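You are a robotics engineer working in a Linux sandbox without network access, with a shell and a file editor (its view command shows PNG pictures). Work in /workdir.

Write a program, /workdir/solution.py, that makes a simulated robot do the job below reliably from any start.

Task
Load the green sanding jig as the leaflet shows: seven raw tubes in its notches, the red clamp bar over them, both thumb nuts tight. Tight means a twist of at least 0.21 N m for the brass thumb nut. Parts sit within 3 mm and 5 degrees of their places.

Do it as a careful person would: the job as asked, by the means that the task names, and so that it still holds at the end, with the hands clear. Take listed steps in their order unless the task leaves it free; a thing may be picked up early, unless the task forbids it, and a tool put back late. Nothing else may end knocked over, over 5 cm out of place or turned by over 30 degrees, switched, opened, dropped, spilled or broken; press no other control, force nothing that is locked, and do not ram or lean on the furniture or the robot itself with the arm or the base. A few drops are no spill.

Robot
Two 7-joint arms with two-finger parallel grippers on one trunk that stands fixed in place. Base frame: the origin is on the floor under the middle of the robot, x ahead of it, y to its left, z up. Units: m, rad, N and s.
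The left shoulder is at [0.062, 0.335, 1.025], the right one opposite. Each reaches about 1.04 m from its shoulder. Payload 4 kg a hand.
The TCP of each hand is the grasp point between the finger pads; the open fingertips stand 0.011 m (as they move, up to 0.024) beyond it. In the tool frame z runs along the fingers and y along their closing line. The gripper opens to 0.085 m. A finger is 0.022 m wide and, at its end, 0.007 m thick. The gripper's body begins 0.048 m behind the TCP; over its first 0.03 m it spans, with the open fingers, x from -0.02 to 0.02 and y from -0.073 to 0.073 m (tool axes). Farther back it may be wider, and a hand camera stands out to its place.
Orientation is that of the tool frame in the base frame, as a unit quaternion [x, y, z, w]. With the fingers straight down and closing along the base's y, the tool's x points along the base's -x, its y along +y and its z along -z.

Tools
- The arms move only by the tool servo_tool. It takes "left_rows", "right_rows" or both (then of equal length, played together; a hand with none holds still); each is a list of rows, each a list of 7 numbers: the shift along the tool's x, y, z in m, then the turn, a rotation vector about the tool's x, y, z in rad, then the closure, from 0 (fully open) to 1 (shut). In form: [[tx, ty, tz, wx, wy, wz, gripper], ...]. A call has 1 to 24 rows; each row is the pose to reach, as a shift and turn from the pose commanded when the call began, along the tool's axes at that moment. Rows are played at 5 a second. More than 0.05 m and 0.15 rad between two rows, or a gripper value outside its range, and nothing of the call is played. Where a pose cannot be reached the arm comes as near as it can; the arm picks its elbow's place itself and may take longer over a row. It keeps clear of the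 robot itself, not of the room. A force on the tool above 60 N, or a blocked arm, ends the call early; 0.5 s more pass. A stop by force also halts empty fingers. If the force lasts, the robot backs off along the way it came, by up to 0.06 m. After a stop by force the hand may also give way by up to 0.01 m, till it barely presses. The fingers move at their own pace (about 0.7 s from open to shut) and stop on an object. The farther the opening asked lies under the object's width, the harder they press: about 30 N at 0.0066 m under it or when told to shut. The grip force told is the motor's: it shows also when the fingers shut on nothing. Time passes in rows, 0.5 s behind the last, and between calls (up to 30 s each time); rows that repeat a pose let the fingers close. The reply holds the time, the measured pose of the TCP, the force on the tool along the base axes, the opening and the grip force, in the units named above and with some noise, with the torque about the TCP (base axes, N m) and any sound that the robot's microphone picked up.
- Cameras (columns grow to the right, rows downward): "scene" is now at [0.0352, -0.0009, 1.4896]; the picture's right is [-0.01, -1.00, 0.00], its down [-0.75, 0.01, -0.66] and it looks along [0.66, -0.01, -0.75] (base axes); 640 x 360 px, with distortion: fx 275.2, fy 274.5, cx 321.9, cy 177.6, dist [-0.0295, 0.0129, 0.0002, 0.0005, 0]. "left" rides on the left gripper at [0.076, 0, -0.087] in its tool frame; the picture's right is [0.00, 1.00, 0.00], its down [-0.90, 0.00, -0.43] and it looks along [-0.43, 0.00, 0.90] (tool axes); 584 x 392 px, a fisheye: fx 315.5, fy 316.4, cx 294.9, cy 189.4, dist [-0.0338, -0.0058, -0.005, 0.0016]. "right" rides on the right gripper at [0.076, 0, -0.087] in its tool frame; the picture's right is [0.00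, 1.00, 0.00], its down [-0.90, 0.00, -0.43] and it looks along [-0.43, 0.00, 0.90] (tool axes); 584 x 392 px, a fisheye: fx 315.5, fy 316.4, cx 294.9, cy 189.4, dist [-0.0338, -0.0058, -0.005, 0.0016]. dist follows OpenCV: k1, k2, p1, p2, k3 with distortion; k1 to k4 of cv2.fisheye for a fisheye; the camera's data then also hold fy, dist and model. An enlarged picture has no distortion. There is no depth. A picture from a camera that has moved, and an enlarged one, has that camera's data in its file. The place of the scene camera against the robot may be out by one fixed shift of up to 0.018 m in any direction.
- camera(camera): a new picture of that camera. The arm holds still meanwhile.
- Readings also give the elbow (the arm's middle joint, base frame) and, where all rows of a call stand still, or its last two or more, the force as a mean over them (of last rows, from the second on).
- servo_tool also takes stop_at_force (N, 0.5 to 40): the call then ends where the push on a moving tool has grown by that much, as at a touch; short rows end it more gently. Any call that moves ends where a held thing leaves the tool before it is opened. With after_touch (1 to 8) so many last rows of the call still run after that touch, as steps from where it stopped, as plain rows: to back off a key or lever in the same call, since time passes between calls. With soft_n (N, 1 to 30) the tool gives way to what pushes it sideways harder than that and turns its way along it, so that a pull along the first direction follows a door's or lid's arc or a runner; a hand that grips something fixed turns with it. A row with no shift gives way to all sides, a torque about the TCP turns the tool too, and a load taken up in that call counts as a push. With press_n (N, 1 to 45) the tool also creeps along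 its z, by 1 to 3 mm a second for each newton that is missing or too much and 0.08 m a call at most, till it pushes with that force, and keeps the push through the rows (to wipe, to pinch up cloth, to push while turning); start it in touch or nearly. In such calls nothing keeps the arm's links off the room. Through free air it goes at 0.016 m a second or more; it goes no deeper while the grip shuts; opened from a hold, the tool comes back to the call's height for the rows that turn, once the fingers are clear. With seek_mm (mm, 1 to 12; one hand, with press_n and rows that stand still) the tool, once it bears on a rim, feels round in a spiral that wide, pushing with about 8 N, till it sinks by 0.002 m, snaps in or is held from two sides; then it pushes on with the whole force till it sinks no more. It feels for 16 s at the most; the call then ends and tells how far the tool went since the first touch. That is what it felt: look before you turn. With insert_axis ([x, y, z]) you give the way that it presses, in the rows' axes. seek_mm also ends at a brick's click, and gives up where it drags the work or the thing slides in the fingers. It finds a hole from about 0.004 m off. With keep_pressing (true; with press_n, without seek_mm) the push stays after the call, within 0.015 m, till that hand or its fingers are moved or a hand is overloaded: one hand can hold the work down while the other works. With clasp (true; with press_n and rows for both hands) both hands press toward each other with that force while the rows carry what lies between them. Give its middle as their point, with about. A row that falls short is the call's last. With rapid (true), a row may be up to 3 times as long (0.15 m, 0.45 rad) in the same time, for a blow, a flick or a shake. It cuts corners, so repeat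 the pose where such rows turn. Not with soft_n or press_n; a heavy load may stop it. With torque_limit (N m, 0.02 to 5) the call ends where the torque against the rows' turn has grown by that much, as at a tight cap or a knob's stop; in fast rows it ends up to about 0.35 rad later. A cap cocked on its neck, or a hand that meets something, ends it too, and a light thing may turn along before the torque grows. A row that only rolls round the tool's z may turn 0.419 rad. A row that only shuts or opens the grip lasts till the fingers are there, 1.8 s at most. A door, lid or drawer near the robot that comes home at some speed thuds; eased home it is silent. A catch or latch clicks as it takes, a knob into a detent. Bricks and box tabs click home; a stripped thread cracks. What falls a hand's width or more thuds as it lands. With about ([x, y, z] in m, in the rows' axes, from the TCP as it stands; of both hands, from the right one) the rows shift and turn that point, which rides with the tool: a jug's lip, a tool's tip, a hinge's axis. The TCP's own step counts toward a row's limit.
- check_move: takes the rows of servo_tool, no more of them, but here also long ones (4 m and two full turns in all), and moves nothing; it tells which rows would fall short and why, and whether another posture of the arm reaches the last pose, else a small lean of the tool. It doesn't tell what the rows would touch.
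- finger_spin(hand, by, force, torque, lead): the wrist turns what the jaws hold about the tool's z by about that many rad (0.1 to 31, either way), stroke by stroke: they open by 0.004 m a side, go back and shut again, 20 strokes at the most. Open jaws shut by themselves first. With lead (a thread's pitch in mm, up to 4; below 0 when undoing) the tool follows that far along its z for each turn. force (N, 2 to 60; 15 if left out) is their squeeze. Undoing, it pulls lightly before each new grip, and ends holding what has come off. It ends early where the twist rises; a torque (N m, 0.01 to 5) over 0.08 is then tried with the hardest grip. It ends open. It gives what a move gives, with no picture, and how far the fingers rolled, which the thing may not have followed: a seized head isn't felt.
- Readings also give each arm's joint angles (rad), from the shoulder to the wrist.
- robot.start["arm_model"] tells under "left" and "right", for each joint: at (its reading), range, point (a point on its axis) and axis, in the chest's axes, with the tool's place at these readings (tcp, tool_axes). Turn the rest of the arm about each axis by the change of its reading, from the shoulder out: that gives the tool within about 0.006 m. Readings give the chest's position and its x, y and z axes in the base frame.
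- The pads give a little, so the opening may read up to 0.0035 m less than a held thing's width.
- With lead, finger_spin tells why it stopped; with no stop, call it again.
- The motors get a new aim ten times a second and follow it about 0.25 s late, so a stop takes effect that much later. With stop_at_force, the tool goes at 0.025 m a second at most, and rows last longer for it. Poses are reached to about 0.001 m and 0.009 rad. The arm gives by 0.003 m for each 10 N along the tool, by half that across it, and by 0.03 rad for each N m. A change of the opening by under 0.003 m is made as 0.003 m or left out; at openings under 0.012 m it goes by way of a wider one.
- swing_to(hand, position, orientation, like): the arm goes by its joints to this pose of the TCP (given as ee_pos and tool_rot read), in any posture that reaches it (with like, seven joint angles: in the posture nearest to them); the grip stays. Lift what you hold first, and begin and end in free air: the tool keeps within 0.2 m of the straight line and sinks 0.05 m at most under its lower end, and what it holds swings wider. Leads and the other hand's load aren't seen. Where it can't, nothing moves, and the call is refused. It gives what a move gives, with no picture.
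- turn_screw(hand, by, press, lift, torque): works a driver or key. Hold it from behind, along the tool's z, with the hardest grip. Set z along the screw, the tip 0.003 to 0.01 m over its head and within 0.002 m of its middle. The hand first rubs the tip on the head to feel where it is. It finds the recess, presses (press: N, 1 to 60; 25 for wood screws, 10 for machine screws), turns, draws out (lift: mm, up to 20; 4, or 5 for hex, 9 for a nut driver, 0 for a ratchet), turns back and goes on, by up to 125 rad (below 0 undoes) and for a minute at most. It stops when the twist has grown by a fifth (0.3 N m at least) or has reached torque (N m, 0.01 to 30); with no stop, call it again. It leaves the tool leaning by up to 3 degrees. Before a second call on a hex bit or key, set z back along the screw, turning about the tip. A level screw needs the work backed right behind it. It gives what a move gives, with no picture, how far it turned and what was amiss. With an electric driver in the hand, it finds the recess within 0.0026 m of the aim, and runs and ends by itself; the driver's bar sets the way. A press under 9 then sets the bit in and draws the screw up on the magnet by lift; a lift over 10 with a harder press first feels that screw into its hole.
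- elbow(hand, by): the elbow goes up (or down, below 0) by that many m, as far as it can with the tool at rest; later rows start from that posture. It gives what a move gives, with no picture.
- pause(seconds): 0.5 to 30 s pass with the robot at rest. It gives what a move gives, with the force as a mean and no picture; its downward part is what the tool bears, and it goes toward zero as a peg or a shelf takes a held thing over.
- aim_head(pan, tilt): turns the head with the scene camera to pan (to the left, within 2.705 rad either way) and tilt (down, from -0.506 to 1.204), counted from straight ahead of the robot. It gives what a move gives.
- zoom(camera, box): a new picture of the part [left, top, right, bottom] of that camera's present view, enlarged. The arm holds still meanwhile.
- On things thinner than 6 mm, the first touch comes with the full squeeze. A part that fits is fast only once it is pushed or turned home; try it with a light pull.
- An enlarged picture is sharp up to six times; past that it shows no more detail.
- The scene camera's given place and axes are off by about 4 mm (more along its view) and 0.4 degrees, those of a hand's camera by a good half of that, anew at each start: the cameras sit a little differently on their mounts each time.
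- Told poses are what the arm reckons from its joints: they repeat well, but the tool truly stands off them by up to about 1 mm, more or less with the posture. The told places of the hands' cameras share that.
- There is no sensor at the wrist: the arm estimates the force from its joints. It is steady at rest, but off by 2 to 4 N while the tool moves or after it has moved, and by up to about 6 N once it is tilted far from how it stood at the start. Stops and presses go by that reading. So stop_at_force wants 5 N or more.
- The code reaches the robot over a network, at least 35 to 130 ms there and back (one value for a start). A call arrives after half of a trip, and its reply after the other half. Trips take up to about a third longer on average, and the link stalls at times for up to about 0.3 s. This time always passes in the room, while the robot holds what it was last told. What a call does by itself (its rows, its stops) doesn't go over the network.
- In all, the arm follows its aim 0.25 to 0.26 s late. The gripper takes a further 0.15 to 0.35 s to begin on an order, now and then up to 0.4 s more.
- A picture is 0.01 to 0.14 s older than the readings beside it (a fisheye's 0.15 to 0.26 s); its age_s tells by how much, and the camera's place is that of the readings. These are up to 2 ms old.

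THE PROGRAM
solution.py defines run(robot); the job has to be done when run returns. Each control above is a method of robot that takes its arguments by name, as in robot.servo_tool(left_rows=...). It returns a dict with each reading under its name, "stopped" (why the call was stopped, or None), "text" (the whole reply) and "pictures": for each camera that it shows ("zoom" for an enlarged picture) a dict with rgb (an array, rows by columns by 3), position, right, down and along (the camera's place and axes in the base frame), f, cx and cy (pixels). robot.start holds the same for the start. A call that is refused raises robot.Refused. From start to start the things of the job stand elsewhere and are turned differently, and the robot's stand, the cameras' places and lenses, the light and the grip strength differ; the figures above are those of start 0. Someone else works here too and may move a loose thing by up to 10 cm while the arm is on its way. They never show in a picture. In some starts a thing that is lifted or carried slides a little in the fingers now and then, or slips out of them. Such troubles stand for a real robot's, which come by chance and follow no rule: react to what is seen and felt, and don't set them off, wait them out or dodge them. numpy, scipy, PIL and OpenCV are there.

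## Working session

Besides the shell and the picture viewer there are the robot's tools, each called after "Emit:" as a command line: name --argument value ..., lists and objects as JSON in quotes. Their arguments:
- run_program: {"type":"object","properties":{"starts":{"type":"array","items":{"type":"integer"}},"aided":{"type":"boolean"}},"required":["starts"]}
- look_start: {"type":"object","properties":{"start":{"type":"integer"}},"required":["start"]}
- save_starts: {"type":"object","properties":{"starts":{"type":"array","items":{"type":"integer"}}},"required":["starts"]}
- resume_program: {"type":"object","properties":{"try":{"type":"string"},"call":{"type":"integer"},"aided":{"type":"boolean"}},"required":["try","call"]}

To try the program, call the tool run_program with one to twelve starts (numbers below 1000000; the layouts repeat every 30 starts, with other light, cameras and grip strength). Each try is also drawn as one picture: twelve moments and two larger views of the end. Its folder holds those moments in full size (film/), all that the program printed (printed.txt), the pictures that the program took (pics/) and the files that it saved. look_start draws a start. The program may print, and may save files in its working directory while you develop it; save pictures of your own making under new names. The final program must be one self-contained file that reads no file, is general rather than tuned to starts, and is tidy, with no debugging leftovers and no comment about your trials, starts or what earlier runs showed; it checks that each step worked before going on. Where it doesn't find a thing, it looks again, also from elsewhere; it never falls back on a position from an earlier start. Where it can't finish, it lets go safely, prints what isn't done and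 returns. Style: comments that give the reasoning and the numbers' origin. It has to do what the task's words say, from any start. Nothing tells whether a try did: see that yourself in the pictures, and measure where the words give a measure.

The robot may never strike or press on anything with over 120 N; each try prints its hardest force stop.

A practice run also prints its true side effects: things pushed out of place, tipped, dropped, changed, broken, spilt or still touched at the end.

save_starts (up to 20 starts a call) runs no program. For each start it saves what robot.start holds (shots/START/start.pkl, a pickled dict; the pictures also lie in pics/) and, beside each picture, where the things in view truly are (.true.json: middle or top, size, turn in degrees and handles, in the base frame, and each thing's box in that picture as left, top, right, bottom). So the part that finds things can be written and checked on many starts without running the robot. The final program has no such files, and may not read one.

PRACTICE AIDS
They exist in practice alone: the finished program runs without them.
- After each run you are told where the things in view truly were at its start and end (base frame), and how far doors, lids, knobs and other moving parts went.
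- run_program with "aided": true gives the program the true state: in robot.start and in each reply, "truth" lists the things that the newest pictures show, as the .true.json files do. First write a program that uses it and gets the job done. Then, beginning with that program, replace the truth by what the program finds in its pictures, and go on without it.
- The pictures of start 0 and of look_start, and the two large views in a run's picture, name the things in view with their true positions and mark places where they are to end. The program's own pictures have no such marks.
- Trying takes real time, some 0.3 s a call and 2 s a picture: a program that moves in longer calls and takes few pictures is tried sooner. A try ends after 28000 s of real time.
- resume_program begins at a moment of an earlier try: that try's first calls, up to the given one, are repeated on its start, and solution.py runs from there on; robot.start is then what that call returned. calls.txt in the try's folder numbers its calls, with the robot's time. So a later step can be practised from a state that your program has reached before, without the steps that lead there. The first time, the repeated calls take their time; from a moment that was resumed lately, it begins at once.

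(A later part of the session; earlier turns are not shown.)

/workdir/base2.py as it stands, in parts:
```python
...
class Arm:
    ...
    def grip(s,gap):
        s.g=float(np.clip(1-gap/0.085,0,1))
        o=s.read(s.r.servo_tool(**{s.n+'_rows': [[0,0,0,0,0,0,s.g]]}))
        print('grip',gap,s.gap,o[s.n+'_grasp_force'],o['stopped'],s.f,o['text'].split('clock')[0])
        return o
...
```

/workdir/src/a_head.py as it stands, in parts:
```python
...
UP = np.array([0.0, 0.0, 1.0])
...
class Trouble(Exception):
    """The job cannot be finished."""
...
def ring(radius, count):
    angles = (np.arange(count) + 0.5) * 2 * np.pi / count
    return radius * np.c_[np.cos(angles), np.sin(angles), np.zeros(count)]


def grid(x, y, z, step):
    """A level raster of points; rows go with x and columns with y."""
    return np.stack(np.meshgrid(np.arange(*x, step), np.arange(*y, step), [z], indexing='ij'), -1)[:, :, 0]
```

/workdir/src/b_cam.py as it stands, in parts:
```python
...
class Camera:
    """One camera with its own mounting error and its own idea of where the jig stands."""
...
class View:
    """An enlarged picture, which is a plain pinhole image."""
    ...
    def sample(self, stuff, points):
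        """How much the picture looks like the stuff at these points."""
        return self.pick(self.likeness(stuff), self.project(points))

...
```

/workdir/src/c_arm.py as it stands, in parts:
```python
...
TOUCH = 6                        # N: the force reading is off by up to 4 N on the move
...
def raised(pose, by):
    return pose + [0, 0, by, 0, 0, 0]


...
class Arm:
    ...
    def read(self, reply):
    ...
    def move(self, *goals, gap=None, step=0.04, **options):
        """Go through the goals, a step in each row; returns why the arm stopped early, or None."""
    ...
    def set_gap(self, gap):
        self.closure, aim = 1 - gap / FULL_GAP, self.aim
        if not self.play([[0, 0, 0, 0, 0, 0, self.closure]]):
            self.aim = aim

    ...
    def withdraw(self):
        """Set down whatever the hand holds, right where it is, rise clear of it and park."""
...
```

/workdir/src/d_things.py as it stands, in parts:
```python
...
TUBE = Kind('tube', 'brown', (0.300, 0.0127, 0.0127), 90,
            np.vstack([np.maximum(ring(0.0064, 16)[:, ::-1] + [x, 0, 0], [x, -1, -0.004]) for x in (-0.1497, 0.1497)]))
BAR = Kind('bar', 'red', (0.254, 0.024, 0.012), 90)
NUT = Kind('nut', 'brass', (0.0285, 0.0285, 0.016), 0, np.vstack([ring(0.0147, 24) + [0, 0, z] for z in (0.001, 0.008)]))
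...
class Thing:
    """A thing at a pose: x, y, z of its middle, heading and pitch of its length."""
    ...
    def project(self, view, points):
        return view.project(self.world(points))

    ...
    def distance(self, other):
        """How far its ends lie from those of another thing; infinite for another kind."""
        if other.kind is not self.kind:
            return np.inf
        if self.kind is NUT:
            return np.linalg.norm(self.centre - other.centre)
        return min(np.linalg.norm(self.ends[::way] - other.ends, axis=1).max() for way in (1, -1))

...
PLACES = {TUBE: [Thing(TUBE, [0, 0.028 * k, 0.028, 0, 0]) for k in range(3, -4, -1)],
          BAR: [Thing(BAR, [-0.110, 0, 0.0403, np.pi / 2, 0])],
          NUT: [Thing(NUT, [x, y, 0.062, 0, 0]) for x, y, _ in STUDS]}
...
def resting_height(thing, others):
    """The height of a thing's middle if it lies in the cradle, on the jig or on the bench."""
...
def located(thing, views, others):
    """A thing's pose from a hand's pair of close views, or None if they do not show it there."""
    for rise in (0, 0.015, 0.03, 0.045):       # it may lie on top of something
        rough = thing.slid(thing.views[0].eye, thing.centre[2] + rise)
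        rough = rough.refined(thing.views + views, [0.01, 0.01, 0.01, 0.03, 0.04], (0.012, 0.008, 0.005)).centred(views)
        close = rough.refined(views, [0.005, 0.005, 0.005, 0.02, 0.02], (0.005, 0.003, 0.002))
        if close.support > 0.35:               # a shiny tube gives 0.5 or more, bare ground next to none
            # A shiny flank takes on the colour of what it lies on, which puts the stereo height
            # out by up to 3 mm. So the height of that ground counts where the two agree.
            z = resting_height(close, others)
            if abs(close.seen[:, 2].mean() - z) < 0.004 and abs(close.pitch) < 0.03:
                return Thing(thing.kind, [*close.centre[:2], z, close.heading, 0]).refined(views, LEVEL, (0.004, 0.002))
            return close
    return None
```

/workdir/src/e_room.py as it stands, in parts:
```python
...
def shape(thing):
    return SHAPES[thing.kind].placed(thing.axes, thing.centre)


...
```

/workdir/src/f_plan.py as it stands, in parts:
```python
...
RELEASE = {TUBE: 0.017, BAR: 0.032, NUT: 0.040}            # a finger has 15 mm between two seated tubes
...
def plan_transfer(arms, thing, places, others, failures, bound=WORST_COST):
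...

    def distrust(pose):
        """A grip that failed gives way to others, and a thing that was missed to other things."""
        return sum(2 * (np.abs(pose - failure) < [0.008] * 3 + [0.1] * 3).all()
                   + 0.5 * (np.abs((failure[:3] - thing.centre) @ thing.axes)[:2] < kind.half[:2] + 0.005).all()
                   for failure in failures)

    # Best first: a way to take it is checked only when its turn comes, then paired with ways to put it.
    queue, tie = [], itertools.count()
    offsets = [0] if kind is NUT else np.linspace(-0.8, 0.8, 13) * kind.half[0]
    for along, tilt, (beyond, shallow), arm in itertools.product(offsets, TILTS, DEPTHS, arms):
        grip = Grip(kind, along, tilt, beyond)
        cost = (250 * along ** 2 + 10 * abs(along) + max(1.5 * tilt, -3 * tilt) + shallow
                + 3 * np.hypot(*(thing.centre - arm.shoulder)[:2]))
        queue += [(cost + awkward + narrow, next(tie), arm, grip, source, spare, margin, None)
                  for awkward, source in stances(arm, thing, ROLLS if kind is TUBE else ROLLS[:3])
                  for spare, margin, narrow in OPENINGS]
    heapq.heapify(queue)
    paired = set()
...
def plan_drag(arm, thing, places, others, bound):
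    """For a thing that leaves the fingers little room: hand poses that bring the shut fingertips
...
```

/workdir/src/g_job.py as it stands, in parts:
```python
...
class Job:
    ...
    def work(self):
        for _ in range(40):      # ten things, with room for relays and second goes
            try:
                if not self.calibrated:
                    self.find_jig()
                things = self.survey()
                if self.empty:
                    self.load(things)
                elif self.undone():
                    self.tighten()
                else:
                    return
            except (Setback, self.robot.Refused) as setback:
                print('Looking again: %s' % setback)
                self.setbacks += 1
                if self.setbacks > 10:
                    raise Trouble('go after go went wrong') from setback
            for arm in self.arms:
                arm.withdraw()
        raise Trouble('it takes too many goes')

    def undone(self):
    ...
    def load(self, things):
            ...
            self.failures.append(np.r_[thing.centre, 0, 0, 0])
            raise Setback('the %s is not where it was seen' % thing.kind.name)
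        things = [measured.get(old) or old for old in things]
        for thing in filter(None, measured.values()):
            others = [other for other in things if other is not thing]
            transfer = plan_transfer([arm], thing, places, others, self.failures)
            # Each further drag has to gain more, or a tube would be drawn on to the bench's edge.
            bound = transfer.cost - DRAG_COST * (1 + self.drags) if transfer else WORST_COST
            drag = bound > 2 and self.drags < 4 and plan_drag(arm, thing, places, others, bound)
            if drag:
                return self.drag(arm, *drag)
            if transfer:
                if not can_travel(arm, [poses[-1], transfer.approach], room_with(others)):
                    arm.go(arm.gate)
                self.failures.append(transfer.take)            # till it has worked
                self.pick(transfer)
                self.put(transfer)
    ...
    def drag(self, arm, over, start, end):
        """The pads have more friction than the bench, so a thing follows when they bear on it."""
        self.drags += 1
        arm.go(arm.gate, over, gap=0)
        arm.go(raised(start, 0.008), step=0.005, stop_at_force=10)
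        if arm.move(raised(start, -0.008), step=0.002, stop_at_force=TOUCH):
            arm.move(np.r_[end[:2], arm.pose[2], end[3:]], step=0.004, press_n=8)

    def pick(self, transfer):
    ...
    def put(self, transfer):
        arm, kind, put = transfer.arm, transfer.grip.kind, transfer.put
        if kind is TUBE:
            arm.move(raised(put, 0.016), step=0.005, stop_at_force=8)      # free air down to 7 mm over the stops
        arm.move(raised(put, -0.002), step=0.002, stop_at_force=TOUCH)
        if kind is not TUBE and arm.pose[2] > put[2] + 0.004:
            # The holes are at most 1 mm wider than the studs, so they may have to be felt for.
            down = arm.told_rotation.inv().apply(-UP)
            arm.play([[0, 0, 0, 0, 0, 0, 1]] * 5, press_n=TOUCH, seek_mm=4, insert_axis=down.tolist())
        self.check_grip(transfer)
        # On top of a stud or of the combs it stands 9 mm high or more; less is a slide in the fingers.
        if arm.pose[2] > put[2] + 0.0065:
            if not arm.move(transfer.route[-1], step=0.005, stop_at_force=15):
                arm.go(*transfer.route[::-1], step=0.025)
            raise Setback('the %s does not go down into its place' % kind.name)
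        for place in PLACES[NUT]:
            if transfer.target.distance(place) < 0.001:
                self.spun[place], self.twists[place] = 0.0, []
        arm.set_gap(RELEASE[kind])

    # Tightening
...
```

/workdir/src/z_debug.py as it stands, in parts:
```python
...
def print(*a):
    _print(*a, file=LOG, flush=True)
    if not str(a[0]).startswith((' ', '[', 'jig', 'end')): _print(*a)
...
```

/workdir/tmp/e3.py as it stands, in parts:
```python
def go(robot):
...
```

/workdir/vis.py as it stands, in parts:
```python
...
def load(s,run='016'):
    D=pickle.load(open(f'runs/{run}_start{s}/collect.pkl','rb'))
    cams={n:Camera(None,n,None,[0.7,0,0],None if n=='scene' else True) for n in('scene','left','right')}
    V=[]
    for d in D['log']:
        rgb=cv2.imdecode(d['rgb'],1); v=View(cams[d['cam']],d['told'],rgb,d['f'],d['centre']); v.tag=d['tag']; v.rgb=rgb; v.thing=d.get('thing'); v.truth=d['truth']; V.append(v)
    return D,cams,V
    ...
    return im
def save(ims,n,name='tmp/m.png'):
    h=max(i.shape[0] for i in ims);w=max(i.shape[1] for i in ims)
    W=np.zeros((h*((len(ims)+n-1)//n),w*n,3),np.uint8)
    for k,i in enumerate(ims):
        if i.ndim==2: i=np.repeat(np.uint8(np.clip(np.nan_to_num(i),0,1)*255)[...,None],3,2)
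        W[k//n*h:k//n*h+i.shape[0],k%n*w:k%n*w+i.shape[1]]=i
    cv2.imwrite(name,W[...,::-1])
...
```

```bash
cd /workdir
cat vis.py; python3 - <<'EOF'
import pickle,glob,cv2,numpy as np
tiles=[]
for f in sorted(glob.glob('runs/026_*/views.pkl')+glob.glob('runs/028_*/views.pkl')+glob.glob('runs/030_start316/views.pkl')):
    D=pickle.load(open(f,'rb')); seen={}
    for d in D['log']:
        if d['cam']=='scene': continue
        for t in d['truth'] or []:
            if 'nut' in t['name'] and t['tilt']>3 and t['centre'][1]-D['jig'][1]<0.4:
                pos,ax=d['told']; l=(np.array(t['centre'])-pos)@ax.T; px=l[:2]/l[2]*d['f']+d['centre']
                im=cv2.imdecode(d['rgb'],1)
                if l[2]<0.3 and 60<px[0]<im.shape[1]-60 and 60<px[1]<im.shape[0]-60 and seen.get(t['tilt'],0)<2:
                    seen[t['tilt']]=seen.get(t['tilt'],0)+1
                    r=int(0.03/l[2]*d['f']); c=cv2.getRectSubPix(im,(2*r,2*r),tuple(px)); c=cv2.resize(c,(200,200))
                    cv2.putText(c,'%s %d t%d'%(f[14:17],d['n'],t['tilt']),(2,14),0,.45,(255,255,255)); tiles.append(c)
print(len(tiles))
while len(tiles)%6: tiles.append(np.zeros_like(tiles[0]))
cv2.imwrite('tmp/m.png',np.vstack([np.hstack(tiles[i:i+6]) for i in range(0,len(tiles),6)])[...,::-1])
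EOF
```

```text
import glob,pickle,sys,time
exec(''.join(open(f).read() for f in sorted(glob.glob('src/[a-k]_*.py'))))
np.set_printoptions(suppress=True,linewidth=170,precision=2)
STARTS=[0,1,6,11,12,16,18,21,23,24,27,29]
def load(s,run='016'):
    D=pickle.load(open(f'runs/{run}_start{s}/collect.pkl','rb'))
    cams={n:Camera(None,n,None,[0.7,0,0],None if n=='scene' else True) for n in('scene','left','right')}
    V=[]
    for d in D['log']:
        rgb=cv2.imdecode(d['rgb'],1); v=View(cams[d['cam']],d['told'],rgb,d['f'],d['centre']); v.tag=d['tag']; v.rgb=rgb; v.thing=d.get('thing'); v.truth=d['truth']; V.append(v)
    return D,cams,V
def draw(v,outlines,project,k=1):
    im=cv2.resize(np.uint8(255*(v.rgb/255.)**0.7),None,fx=k,fy=k,interpolation=cv2.INTER_CUBIC)
    for o in outlines:
        if o.view is not v: continue
        for p,e,s,seen in zip(project(v,o.points),o.edge,o.strength,o.seen):
            if not seen: continue
            cv2.circle(im,tuple(np.int32((p+.5)*k)),1,(0,0,255),-1)
            if s>0: cv2.circle(im,tuple(np.int32((e+.5)*k)),1,(255,int(255*s),0),-1)
    return im
def save(ims,n,name='tmp/m.png'):
    h=max(i.shape[0] for i in ims);w=max(i.shape[1] for i in ims)
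    W=np.zeros((h*((len(ims)+n-1)//n),w*n,3),np.uint8)
    for k,i in enumerate(ims):
        if i.ndim==2: i=np.repeat(np.uint8(np.clip(np.nan_to_num(i),0,1)*255)[...,None],3,2)
        W[k//n*h:k//n*h+i.shape[0],k%n*w:k%n*w+i.shape[1]]=i
    cv2.imwrite(name,W[...,::-1])
def calibrated(s,run='016',verbose=False):
    D,cams,V=load(s,run)
    if s%30 in(0,12): D['jig'][0]=0.735
    S=cams['scene']
    a=spot_jig(S,[V[0]],0.2,0.008,np.radians(np.arange(-12,13,4)))
    b=spot_jig(S,V[1:4],0.016,0.002,np.radians(np.arange(-3,3.1,1))); c0=S.jig.copy()
    D['out']={'scene':calibrate(S,V[1:4])}
    line=f'{s} {a:.2f} {b:.2f} {(c0-D["jig"])*1000} {(S.setting-np.r_[D["jig"],np.zeros(6)])*1000}'
    for n in('right','left'):
        vs=[v for v in V if v.camera.name==n and v.tag=='cal']
        cams[n].setting[:3]=S.jig
        a=spot_jig(cams[n],vs,0.04,0.002)
        pl,mk=D['out'][n]=calibrate(cams[n],vs)
        m=np.concatenate([o.misses(Setting(cams[n].setting))[o.strength>0.5] for o in mk])
        e=(cams[n].setting-np.r_[D['jig'],np.zeros(6)])*1000
        line+=f'\n   {n[0]} {a:.2f} {e} n {len(m)} med {np.median(abs(m))*1000:.2f}'
    if verbose: print(line)
    return D,cams,V
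KN={'raw tube':TUBE,'red clamp bar':BAR,'brass thumb nut':NUT,'long wooden cradle':CRADLE}
def true_things(truth,jig):
    out=[]
    for t in truth:
        if t['name'] in KN:
            c=np.array(t['centre'])-[jig[0],jig[1],0.74]
            if c[1]<0.4 and c[2]>-0.01: out.append(Thing(KN[t['name']],[*c,np.radians(t['yaw']),0]))
    return out
def diff(a,b):
    d=(a.centre-b.centre)@(b.axes if a.kind is not NUT else np.eye(3))
    return np.r_[d,wrap(a.heading-b.heading,np.pi) if a.kind is not NUT else 0,a.pitch]*1000
def crop(v,things,pt,r,k,stuff=None,size=None):
    im=np.uint8(255*(v.rgb/255.)**0.6) if stuff is None else np.repeat(np.uint8(255*v.likeness(stuff))[...,None],3,2)
    c=v.project(np.array(pt)); M=np.array([[k,0,(r-c[0])*k],[0,k,(r-c[1])*k]])
    im=cv2.warpAffine(im,M,(int(2*r*k),)*2,flags=cv2.INTER_CUBIC)
    for t,col in things:
        p=t.project(v,t.kind.corners)@M[:,:2].T+M[:,2]
        cv2.polylines(im,[np.int32(cv2.convexHull(np.float32(p))*16)],True,col,1,cv2.LINE_AA,4)
    return im
def load_run(path):
    D=pickle.load(open(f'runs/{path}/views.pkl','rb')); V={}
    for d in D['log']:
        cam=Camera(None,d['cam'],None,[0,0,0],None if d['cam']=='scene' else True); cam.setting=d['setting']; cam.grey=d['grey']
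        rgb=cv2.imdecode(d['rgb'],1); v=View(cam,d['told'],rgb,d['f'],d['centre']); v.rgb=rgb; v.n=d['n']
        v.T=true_things(d['truth'],D['jig']) if d['truth'] else []; V[d['n']]=v
    return V
24
```

View /workdir/tmp/m.png

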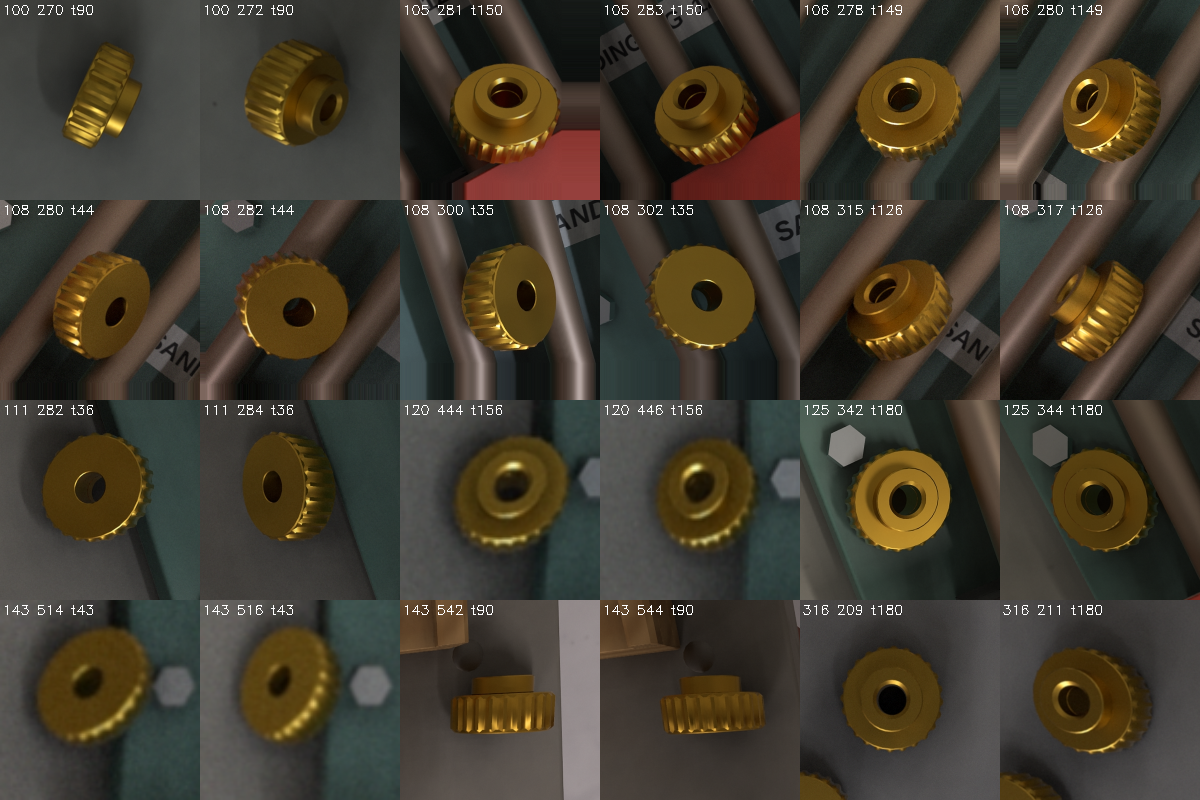

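```bash
cd /workdir && python3 - <<'EOF'
def sub(p, *pairs):
    s=open(p).read()
    for a,b in pairs:
        assert s.count(a)==1,(p,a,s.count(a))
        s=s.replace(a,b)
    open(p,'w').write(s)
sub('src/g_job.py',
("""                self.setbacks += 1
                if self.setbacks > 10:
                    raise Trouble('go after go went wrong') from setback
            for arm in self.arms:
                arm.withdraw()
        raise Trouble('it takes too many goes')
""","""                self.setbacks += 1
            for arm in self.arms:
                arm.withdraw()
            if self.setbacks > 10:
                break
        raise Trouble('go after go went wrong')
"""),
("drag = bound > 2 and self.drags < 4 and plan_drag(","drag = bound > 2 and plan_drag("),
("""        self.drags += 1
""","""        self.drags, self.setbacks = self.drags + 1, self.setbacks + 1
"""),
("arm.move(raised(start, -0.008), step=0.002","arm.move(raised(start, -0.014), step=0.002"),
("""        arm, kind, put = transfer.arm, transfer.grip.kind, transfer.put
        if kind is TUBE:
            arm.move(raised(put, 0.016), step=0.005, stop_at_force=8)      # free air down to 7 mm over the stops
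        arm.move(raised(put, -0.002), step=0.002, stop_at_force=TOUCH)
        if kind is not TUBE and arm.pose[2] > put[2] + 0.004:
            # The holes are at most 1 mm wider than the studs, so they may have to be felt for.
""","""        arm, kind, put = transfer.arm, transfer.grip.kind, transfer.put
        place = next((place for place in PLACES[kind] if transfer.target.distance(place) < 0.001), None)
        if kind is TUBE:
            arm.move(raised(put, 0.016), step=0.005, stop_at_force=8)      # free air down to 7 mm over the stops
        if kind is BAR and place:
            put = self.start_on_studs(arm, put)
        # The bar rubs on the studs with up to 10 N.
        arm.move(raised(put, -0.002), step=0.002, stop_at_force=14 if kind is BAR else TOUCH)
        if kind is NUT and place and arm.pose[2] > put[2] + 0.004:
            # The bore is only 0.5 mm wider than the stud, so it may have to be felt for.
"""),
("""        for place in PLACES[NUT]:
            if transfer.target.distance(place) < 0.001:
                self.spun[place], self.twists[place] = 0.0, []
        arm.set_gap(RELEASE[kind])
""","""        if kind is NUT and place:
            self.spun[place], self.twists[place] = 0.0, []
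        arm.set_gap(RELEASE[kind])

    def start_on_studs(self, arm, put):
        \"\"\"Get both of the bar's holes 4 mm onto the studs; returns the pose straight below.
        The bar pivots in the fingers under 3 N at one end, so one hole may go on alone unfelt,
        and farther down the bar would jam askew. A sway swings the other hole over its stud.\"\"\"
        sway = np.array([0.003, 0, 0, 0, 0, 0])
        for shift in np.vstack([[0, 0, 0], ring(0.002, 6), ring(0.004, 12)]):      # a hole catches from 1.2 mm off
            pose = raised(put, 0.022) + np.r_[shift, 0, 0, 0]
            arm.go(raised(pose, 0.01), step=0.005, stop_at_force=14)
            if not arm.move(pose, step=0.002, stop_at_force=TOUCH):
                arm.move(pose + sway, pose - sway, pose, step=0.001)
                return np.r_[arm.pose[:2], put[2:]]
        return put
"""))
sub('src/f_plan.py',
("""    queue, tie = [], itertools.count()
    offsets = [0] if kind is NUT else np.linspace(-0.8, 0.8, 13) * kind.half[0]
""","""    queue, tie = [], itertools.count()
    offsets = [0] if kind is NUT else np.linspace(-0.8, 0.8, 13) * kind.half[0]
"""))
sub('src/d_things.py',
("""            # A shiny flank takes on the colour of what it lies on, which puts the stereo height
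            # out by up to 3 mm. So the height of that ground counts where the two agree.
            z = resting_height(close, others)
            if abs(close.seen[:, 2].mean() - z) < 0.004 and abs(close.pitch) < 0.03:
""","""            # A flank that is hidden or mirrors its ground makes a thing seem up to 7 mm too high.
            # So the height of that ground counts where it can; a grip that is too deep is safe.
            z = resting_height(close, others)
            if -0.004 < close.seen[:, 2].mean() - z < 0.008 and abs(close.pitch) < 0.03:
"""))
EOF
grep -h -A3 "located bar" runs/02[3-5]_*/log.txt runs/030*/log.txt | grep -E "> bar" | awk '{print $2,$4,$6}' | sort | uniq -c
```

```text
      1 MOVED 171. 1.
      1 MOVED 213. -2.
      1 MOVED 223. -2.
      2 left -17 0.00
      1 left -34 0.15
     40 left 0 0.00
      1 left 17 0.00
```

```bash
cd /workdir && cat > tmp/nutv.py <<'EOF'
ATTITUDES = [(heading, pitch) for pitch in np.linspace(0, np.pi, 21)
             for heading in np.linspace(0, 2 * np.pi, int(40 * np.sin(pitch)) + 1, endpoint=False)]


def match_nut(near, views):
    axes = np.array([Thing(NUT, [0, 0, 0, *attitude]).axes[:, 2] for attitude in ATTITUDES])
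    patch = grid((-0.028, 0.0285), (-0.028, 0.0285), 0, 0.001)
    x, y = np.moveaxis(patch[9:-9, 9:-9, :2], -1, 0)
    scores, frames = [], []
    for view in views:
        frames.append(Rotation.align_vectors([near - view.eye], [UP])[0].as_matrix())
        spots = near + patch @ frames[-1].T
        brass = np.nan_to_num(view.sample('brass', spots))
        light = np.nan_to_num(view.pick(view.log[..., 1], view.project(spots)))
        face = brass * np.clip(1 + (light - np.average(light, weights=brass + 1e-6)) / 0.7, 0, 1)
        image = np.float32(np.dstack([brass - 0.5, face]))
        scores.append([])
        for a, b, c in axes @ frames[-1]:
            slant = np.hypot(a, b) + 1e-9
            along, across = (a * x + b * y) / slant, (a * y - b * x) / slant

            def cylinder(radius, low, high):
                beyond = (along - np.clip(along, low * slant, high * slant)) / (abs(c) + 0.02)
                return np.clip(0.5 + (radius - np.hypot(across, beyond)) / 0.001, 0, 1)

            mouth = [-0.008 * np.sign(c)] * 2
            bore, rim = cylinder(0.004, *mouth), cylinder(0.0075, *mouth)
            body = np.maximum(cylinder(0.0145, -0.003, 0.008), cylinder(0.008, -0.008, 0))
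            template = np.dstack([body - bore, W * (0.4 * (rim - bore) - bore)])
            scores[-1].append(cv2.matchTemplate(image, np.float32(template), cv2.TM_CCORR).ravel())
    scores = np.array(scores)
    total = scores.max(2).sum(0)
    best = total.argmax()
    seen = [near + frame @ patch[19:38, 19:38].reshape(-1, 3)[score[best].argmax()] for frame, score in zip(frames, scores)]
    planes = np.array([frame[:, :2].T for frame in frames])
    centre = np.linalg.lstsq(np.vstack(planes), np.hstack([plane @ point for plane, point in zip(planes, seen)]), rcond=None)[0]
    nut = Thing(NUT, [*centre, *ATTITUDES[best]])
    nut.score = scores.max(2)[:, best].min(); nut.total = total
    return nut
W = 1.0
EOF
cat > t22.py <<'EOF'
exec(open('vis.py').read()); exec(open('tmp/nutv.py').read())
import os
def cases():
    if os.path.exists('tmp/nutcases.pkl'): return pickle.load(open('tmp/nutcases.pkl','rb'))
    out=[]
    for f in sorted(glob.glob('runs/02[3-9]_*/views.pkl')+glob.glob('runs/03[02]_*/views.pkl')):
        D=pickle.load(open(f,'rb')); L=D['log']
        if D['jig'] is None: continue
        for a,b in zip(L,L[1:]):
            if a['cam']==b['cam']!='scene' and b['n']-a['n']<=2 and a['n']>45 and a['grey'] is not None:
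                im=cv2.imdecode(a['rgb'],1); best=None
                for t in a['truth'] or []:
                    if 'nut' not in t['name']: continue
                    ds=[]
                    for d in (a,b):
                        pos,ax=d['told']; l=(np.array(t['centre'])-pos)@ax.T; px=l[:2]/l[2]*d['f']+d['centre']
                        ds.append(np.hypot(*(px-np.array(im.shape[1::-1])/2))*l[2]/d['f'] if 0.12<l[2]<0.3 else 9)
                    if max(ds)<0.035: out.append((f[5:-10],a,b,np.array(t['centre'])-D['jig'],t['tilt']))
    pickle.dump(out,open('tmp/nutcases.pkl','wb')); return out
def mkview(d):
    cam=Camera(None,d['cam'],None,[0,0,0],True); cam.setting=d['setting']; cam.grey=d['grey']
    rgb=cv2.imdecode(d['rgb'],1); v=View(cam,d['told'],rgb,d['f'],d['centre']); v.rgb=rgb; return v
if __name__=='__main__':
    C=cases(); print(len(C), sum(c[4]>3 for c in C)); rng=np.random.default_rng(0); up=[]
    t0=time.time()
    for name,a,b,c,tilt in C:
        n=match_nut(c+rng.uniform(-.004,.004,3),[mkview(a),mkview(b)])
        P=np.array(ATTITUDES)[:,1]; flip=n.total[(P>np.pi/2)!=(n.pitch>np.pi/2)].max()
        if tilt>3 or n.pitch>0.2: print(name,a['n'],'t',tilt,'est %.0f h %.0f'%(np.degrees(n.pitch),np.degrees(n.heading)),(n.centre-c)*1000,'score %.0f'%n.score,'over upright %.0f flip %.0f'%(n.total.max()-n.total[0],n.total.max()-flip))
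        if tilt<=3: up.append(np.r_[np.degrees(n.pitch),(n.centre-c)*1000,n.score,n.total.max()-n.total[0],n.total.max()-flip])
    up=np.array(up); print(np.percentile(up,[0,5,50,95,100],axis=0), (time.time()-t0)/len(C))
EOF
python3 t22.py
```

```text
193 42
023_start5 199 t 0 est 18 h 305 [ 0.88 -0.52  1.95] score 318 over upright 5 flip 15
024_start17 199 t 0 est 18 h 55 [-0.28  1.49  0.7 ] score 289 over upright 4 flip 4
026_start100 270 t 90 est 90 h 237 [-0.91  0.16  2.41] score 182 over upright 221 flip 26
026_start100 286 t 90 est 81 h 270 [-0.45  2.85 -2.21] score 186 over upright 181 flip 36
026_start100 319 t 90 est 81 h 270 [-0.81  2.37 -2.77] score 180 over upright 190 flip 33
026_start100 336 t 90 est 81 h 243 [-1.01  1.7   0.32] score 184 over upright 197 flip 37
026_start100 346 t 90 est 81 h 243 [-0.44  2.48 -1.11] score 185 over upright 179 flip 40
026_start100 362 t 90 est 90 h 272 [ 0.01  1.04 -0.64] score 182 over upright 167 flip 32
026_start100 378 t 90 est 81 h 270 [-0.85  2.49 -2.77] score 181 over upright 190 flip 33
026_start100 395 t 90 est 81 h 270 [-0.51  2.27 -2.35] score 186 over upright 190 flip 40
026_start100 412 t 90 est 81 h 270 [-0.69  2.09 -2.43] score 188 over upright 171 flip 38
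026_start100 428 t 90 est 81 h 270 [-0.26  2.24 -1.22] score 188 over upright 187 flip 41
026_start100 444 t 90 est 81 h 270 [-0.4   2.61 -3.08] score 181 over upright 190 flip 35
026_start100 460 t 90 est 81 h 270 [ 0.08  2.18 -1.62] score 191 over upright 171 flip 43
026_start100 476 t 90 est 81 h 270 [-0.21  2.56 -2.21] score 182 over upright 194 flip 35
026_start102 277 t 0 est 18 h 277 [-0.1  -2.16 -0.14] score 210 over upright 15 flip 35
026_start102 300 t 0 est 54 h 316 [ 2.61 -2.76  0.4 ] score 196 over upright 41 flip 28
026_start102 324 t 0 est 18 h 249 [-1.38 -2.71 -0.35] score 207 over upright 22 flip 34
026_start102 347 t 0 est 54 h 316 [ 3.03 -1.47 -0.84] score 183 over upright 53 flip 32
026_start102 371 t 0 est 18 h 249 [-0.97 -2.76  0.29] score 214 over upright 14 flip 31
026_start102 394 t 0 est 45 h 310 [ 2.53 -2.47 -1.5 ] score 177 over upright 42 flip 28
026_start102 418 t 0 est 18 h 277 [-0.53 -2.04  0.39] score 226 over upright 11 flip 36
026_start102 441 t 0 est 54 h 316 [ 2.84 -2.92 -0.88] score 178 over upright 53 flip 35
026_start102 465 t 0 est 18 h 222 [-1.11 -2.41  1.03] score 226 over upright 10 flip 25
026_start102 488 t 0 est 54 h 316 [ 2.57 -2.47  0.2 ] score 175 over upright 54 flip 34
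026_start102 512 t 0 est 18 h 277 [ 0.06 -2.7   0.93] score 213 over upright 11 flip 26
026_start105 281 t 150 est 45 h 174 [-3.    0.01 -0.51] score 241 over upright 104 flip 11
026_start106 278 t 149 est 153 h 95 [ 0.49 -0.85 -0.81] score 265 over upright 106 flip 13
026_start106 288 t 149 est 153 h 95 [ 0.21 -1.09 -1.03] score 297 over upright 91 flip 19
026_start106 298 t 149 est 153 h 95 [ 0.21 -0.76 -0.09] score 280 over upright 107 flip 22
026_start106 308 t 149 est 153 h 95 [ 0.22 -0.78 -1.71] score 303 over upright 90 flip 18
026_start106 318 t 149 est 153 h 114 [ 0.25 -0.47 -0.54] score 269 over upright 100 flip 14
026_start106 328 t 149 est 153 h 95 [-0.31 -0.83  0.  ] score 317 over upright 104 flip 33
026_start106 338 t 149 est 153 h 95 [ 0.14 -1.25 -0.24] score 269 over upright 101 flip 15
026_start106 348 t 149 est 153 h 95 [ 0.29 -0.41 -0.88] score 274 over upright 93 flip 26
026_start106 358 t 149 est 153 h 95 [ 0.14 -0.86 -0.49] score 273 over upright 107 flip 15
026_start106 368 t 149 est 153 h 95 [ 0.04 -1.06 -0.1 ] score 293 over upright 97 flip 29
026_start108 280 t 44 est 45 h 87 [-0.06  0.3   0.7 ] score 301 over upright 77 flip 31
026_start108 300 t 35 est 36 h 75 [-0.23 -0.42  0.11] score 281 over upright 62 flip 22
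026_start108 315 t 126 est 126 h 87 [-0.69 -0.31  0.44] score 196 over upright 192 flip 57
026_start108 325 t 126 est 117 h 90 [-1.23 -0.6  -0.47] score 197 over upright 182 flip 20
026_start108 334 t 126 est 126 h 87 [-0.82 -0.48 -1.88] score 185 over upright 194 flip 41
026_start108 344 t 126 est 126 h 87 [-0.7  -0.83 -0.09] score 201 over upright 182 flip 28
026_start108 353 t 126 est 126 h 87 [-0.33  0.36 -0.7 ] score 191 over upright 199 flip 38
026_start108 363 t 126 est 126 h 87 [-0.86 -1.11  0.45] score 200 over upright 176 flip 20
026_start108 372 t 126 est 126 h 87 [-1.16 -0.15  0.38] score 184 over upright 201 flip 36
026_start108 382 t 126 est 126 h 87 [-1.13 -0.47  1.32] score 213 over upright 176 flip 31
026_start111 282 t 36 est 36 h 270 [ 0.19 -0.84 -0.58] score 290 over upright 74 flip 28
028_start120 453 t 156 est 153 h 95 [-0.44 -0.12  1.01] score 312 over upright 64 flip 13
028_start125 342 t 180 est 9 h 309 [-1.14 -0.67 -3.55] score 330 over upright 3 flip 13
028_start125 351 t 180 est 9 h 103 [-0.61  0.09 -0.79] score 306 over upright 3 flip 1
028_start125 414 t 180 est 0 h 0 [-0.86 -0.34 -1.98] score 315 over upright 0 flip 12
028_start143 523 t 43 est 45 h 261 [-0.64 -0.79  1.09] score 265 over upright 94 flip 41
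028_start143 542 t 90 est 90 h 351 [-0.23 -0.19 -1.13] score 184 over upright 324 flip 36
030_start312 192 t 0 est 18 h 332 [ 1.49 -0.76  2.2 ] score 335 over upright 7 flip 33
030_start316 209 t 180 est 180 h 0 [ 0.65  0.42 -0.77] score 288 over upright 5 flip 1
[[  0.    -1.51  -2.92  -2.32 175.24   0.     4.4 ]
 [  0.    -1.02  -2.29  -0.58 213.81   0.     7.57]
 [  9.    -0.04  -0.37   0.91 313.34   4.59  18.77]
 [ 18.     1.28   0.85   2.65 334.99  15.5   35.81]
 [ 54.     3.03   1.49   3.46 342.87  54.44  45.18]] 0.6639191647267713
```

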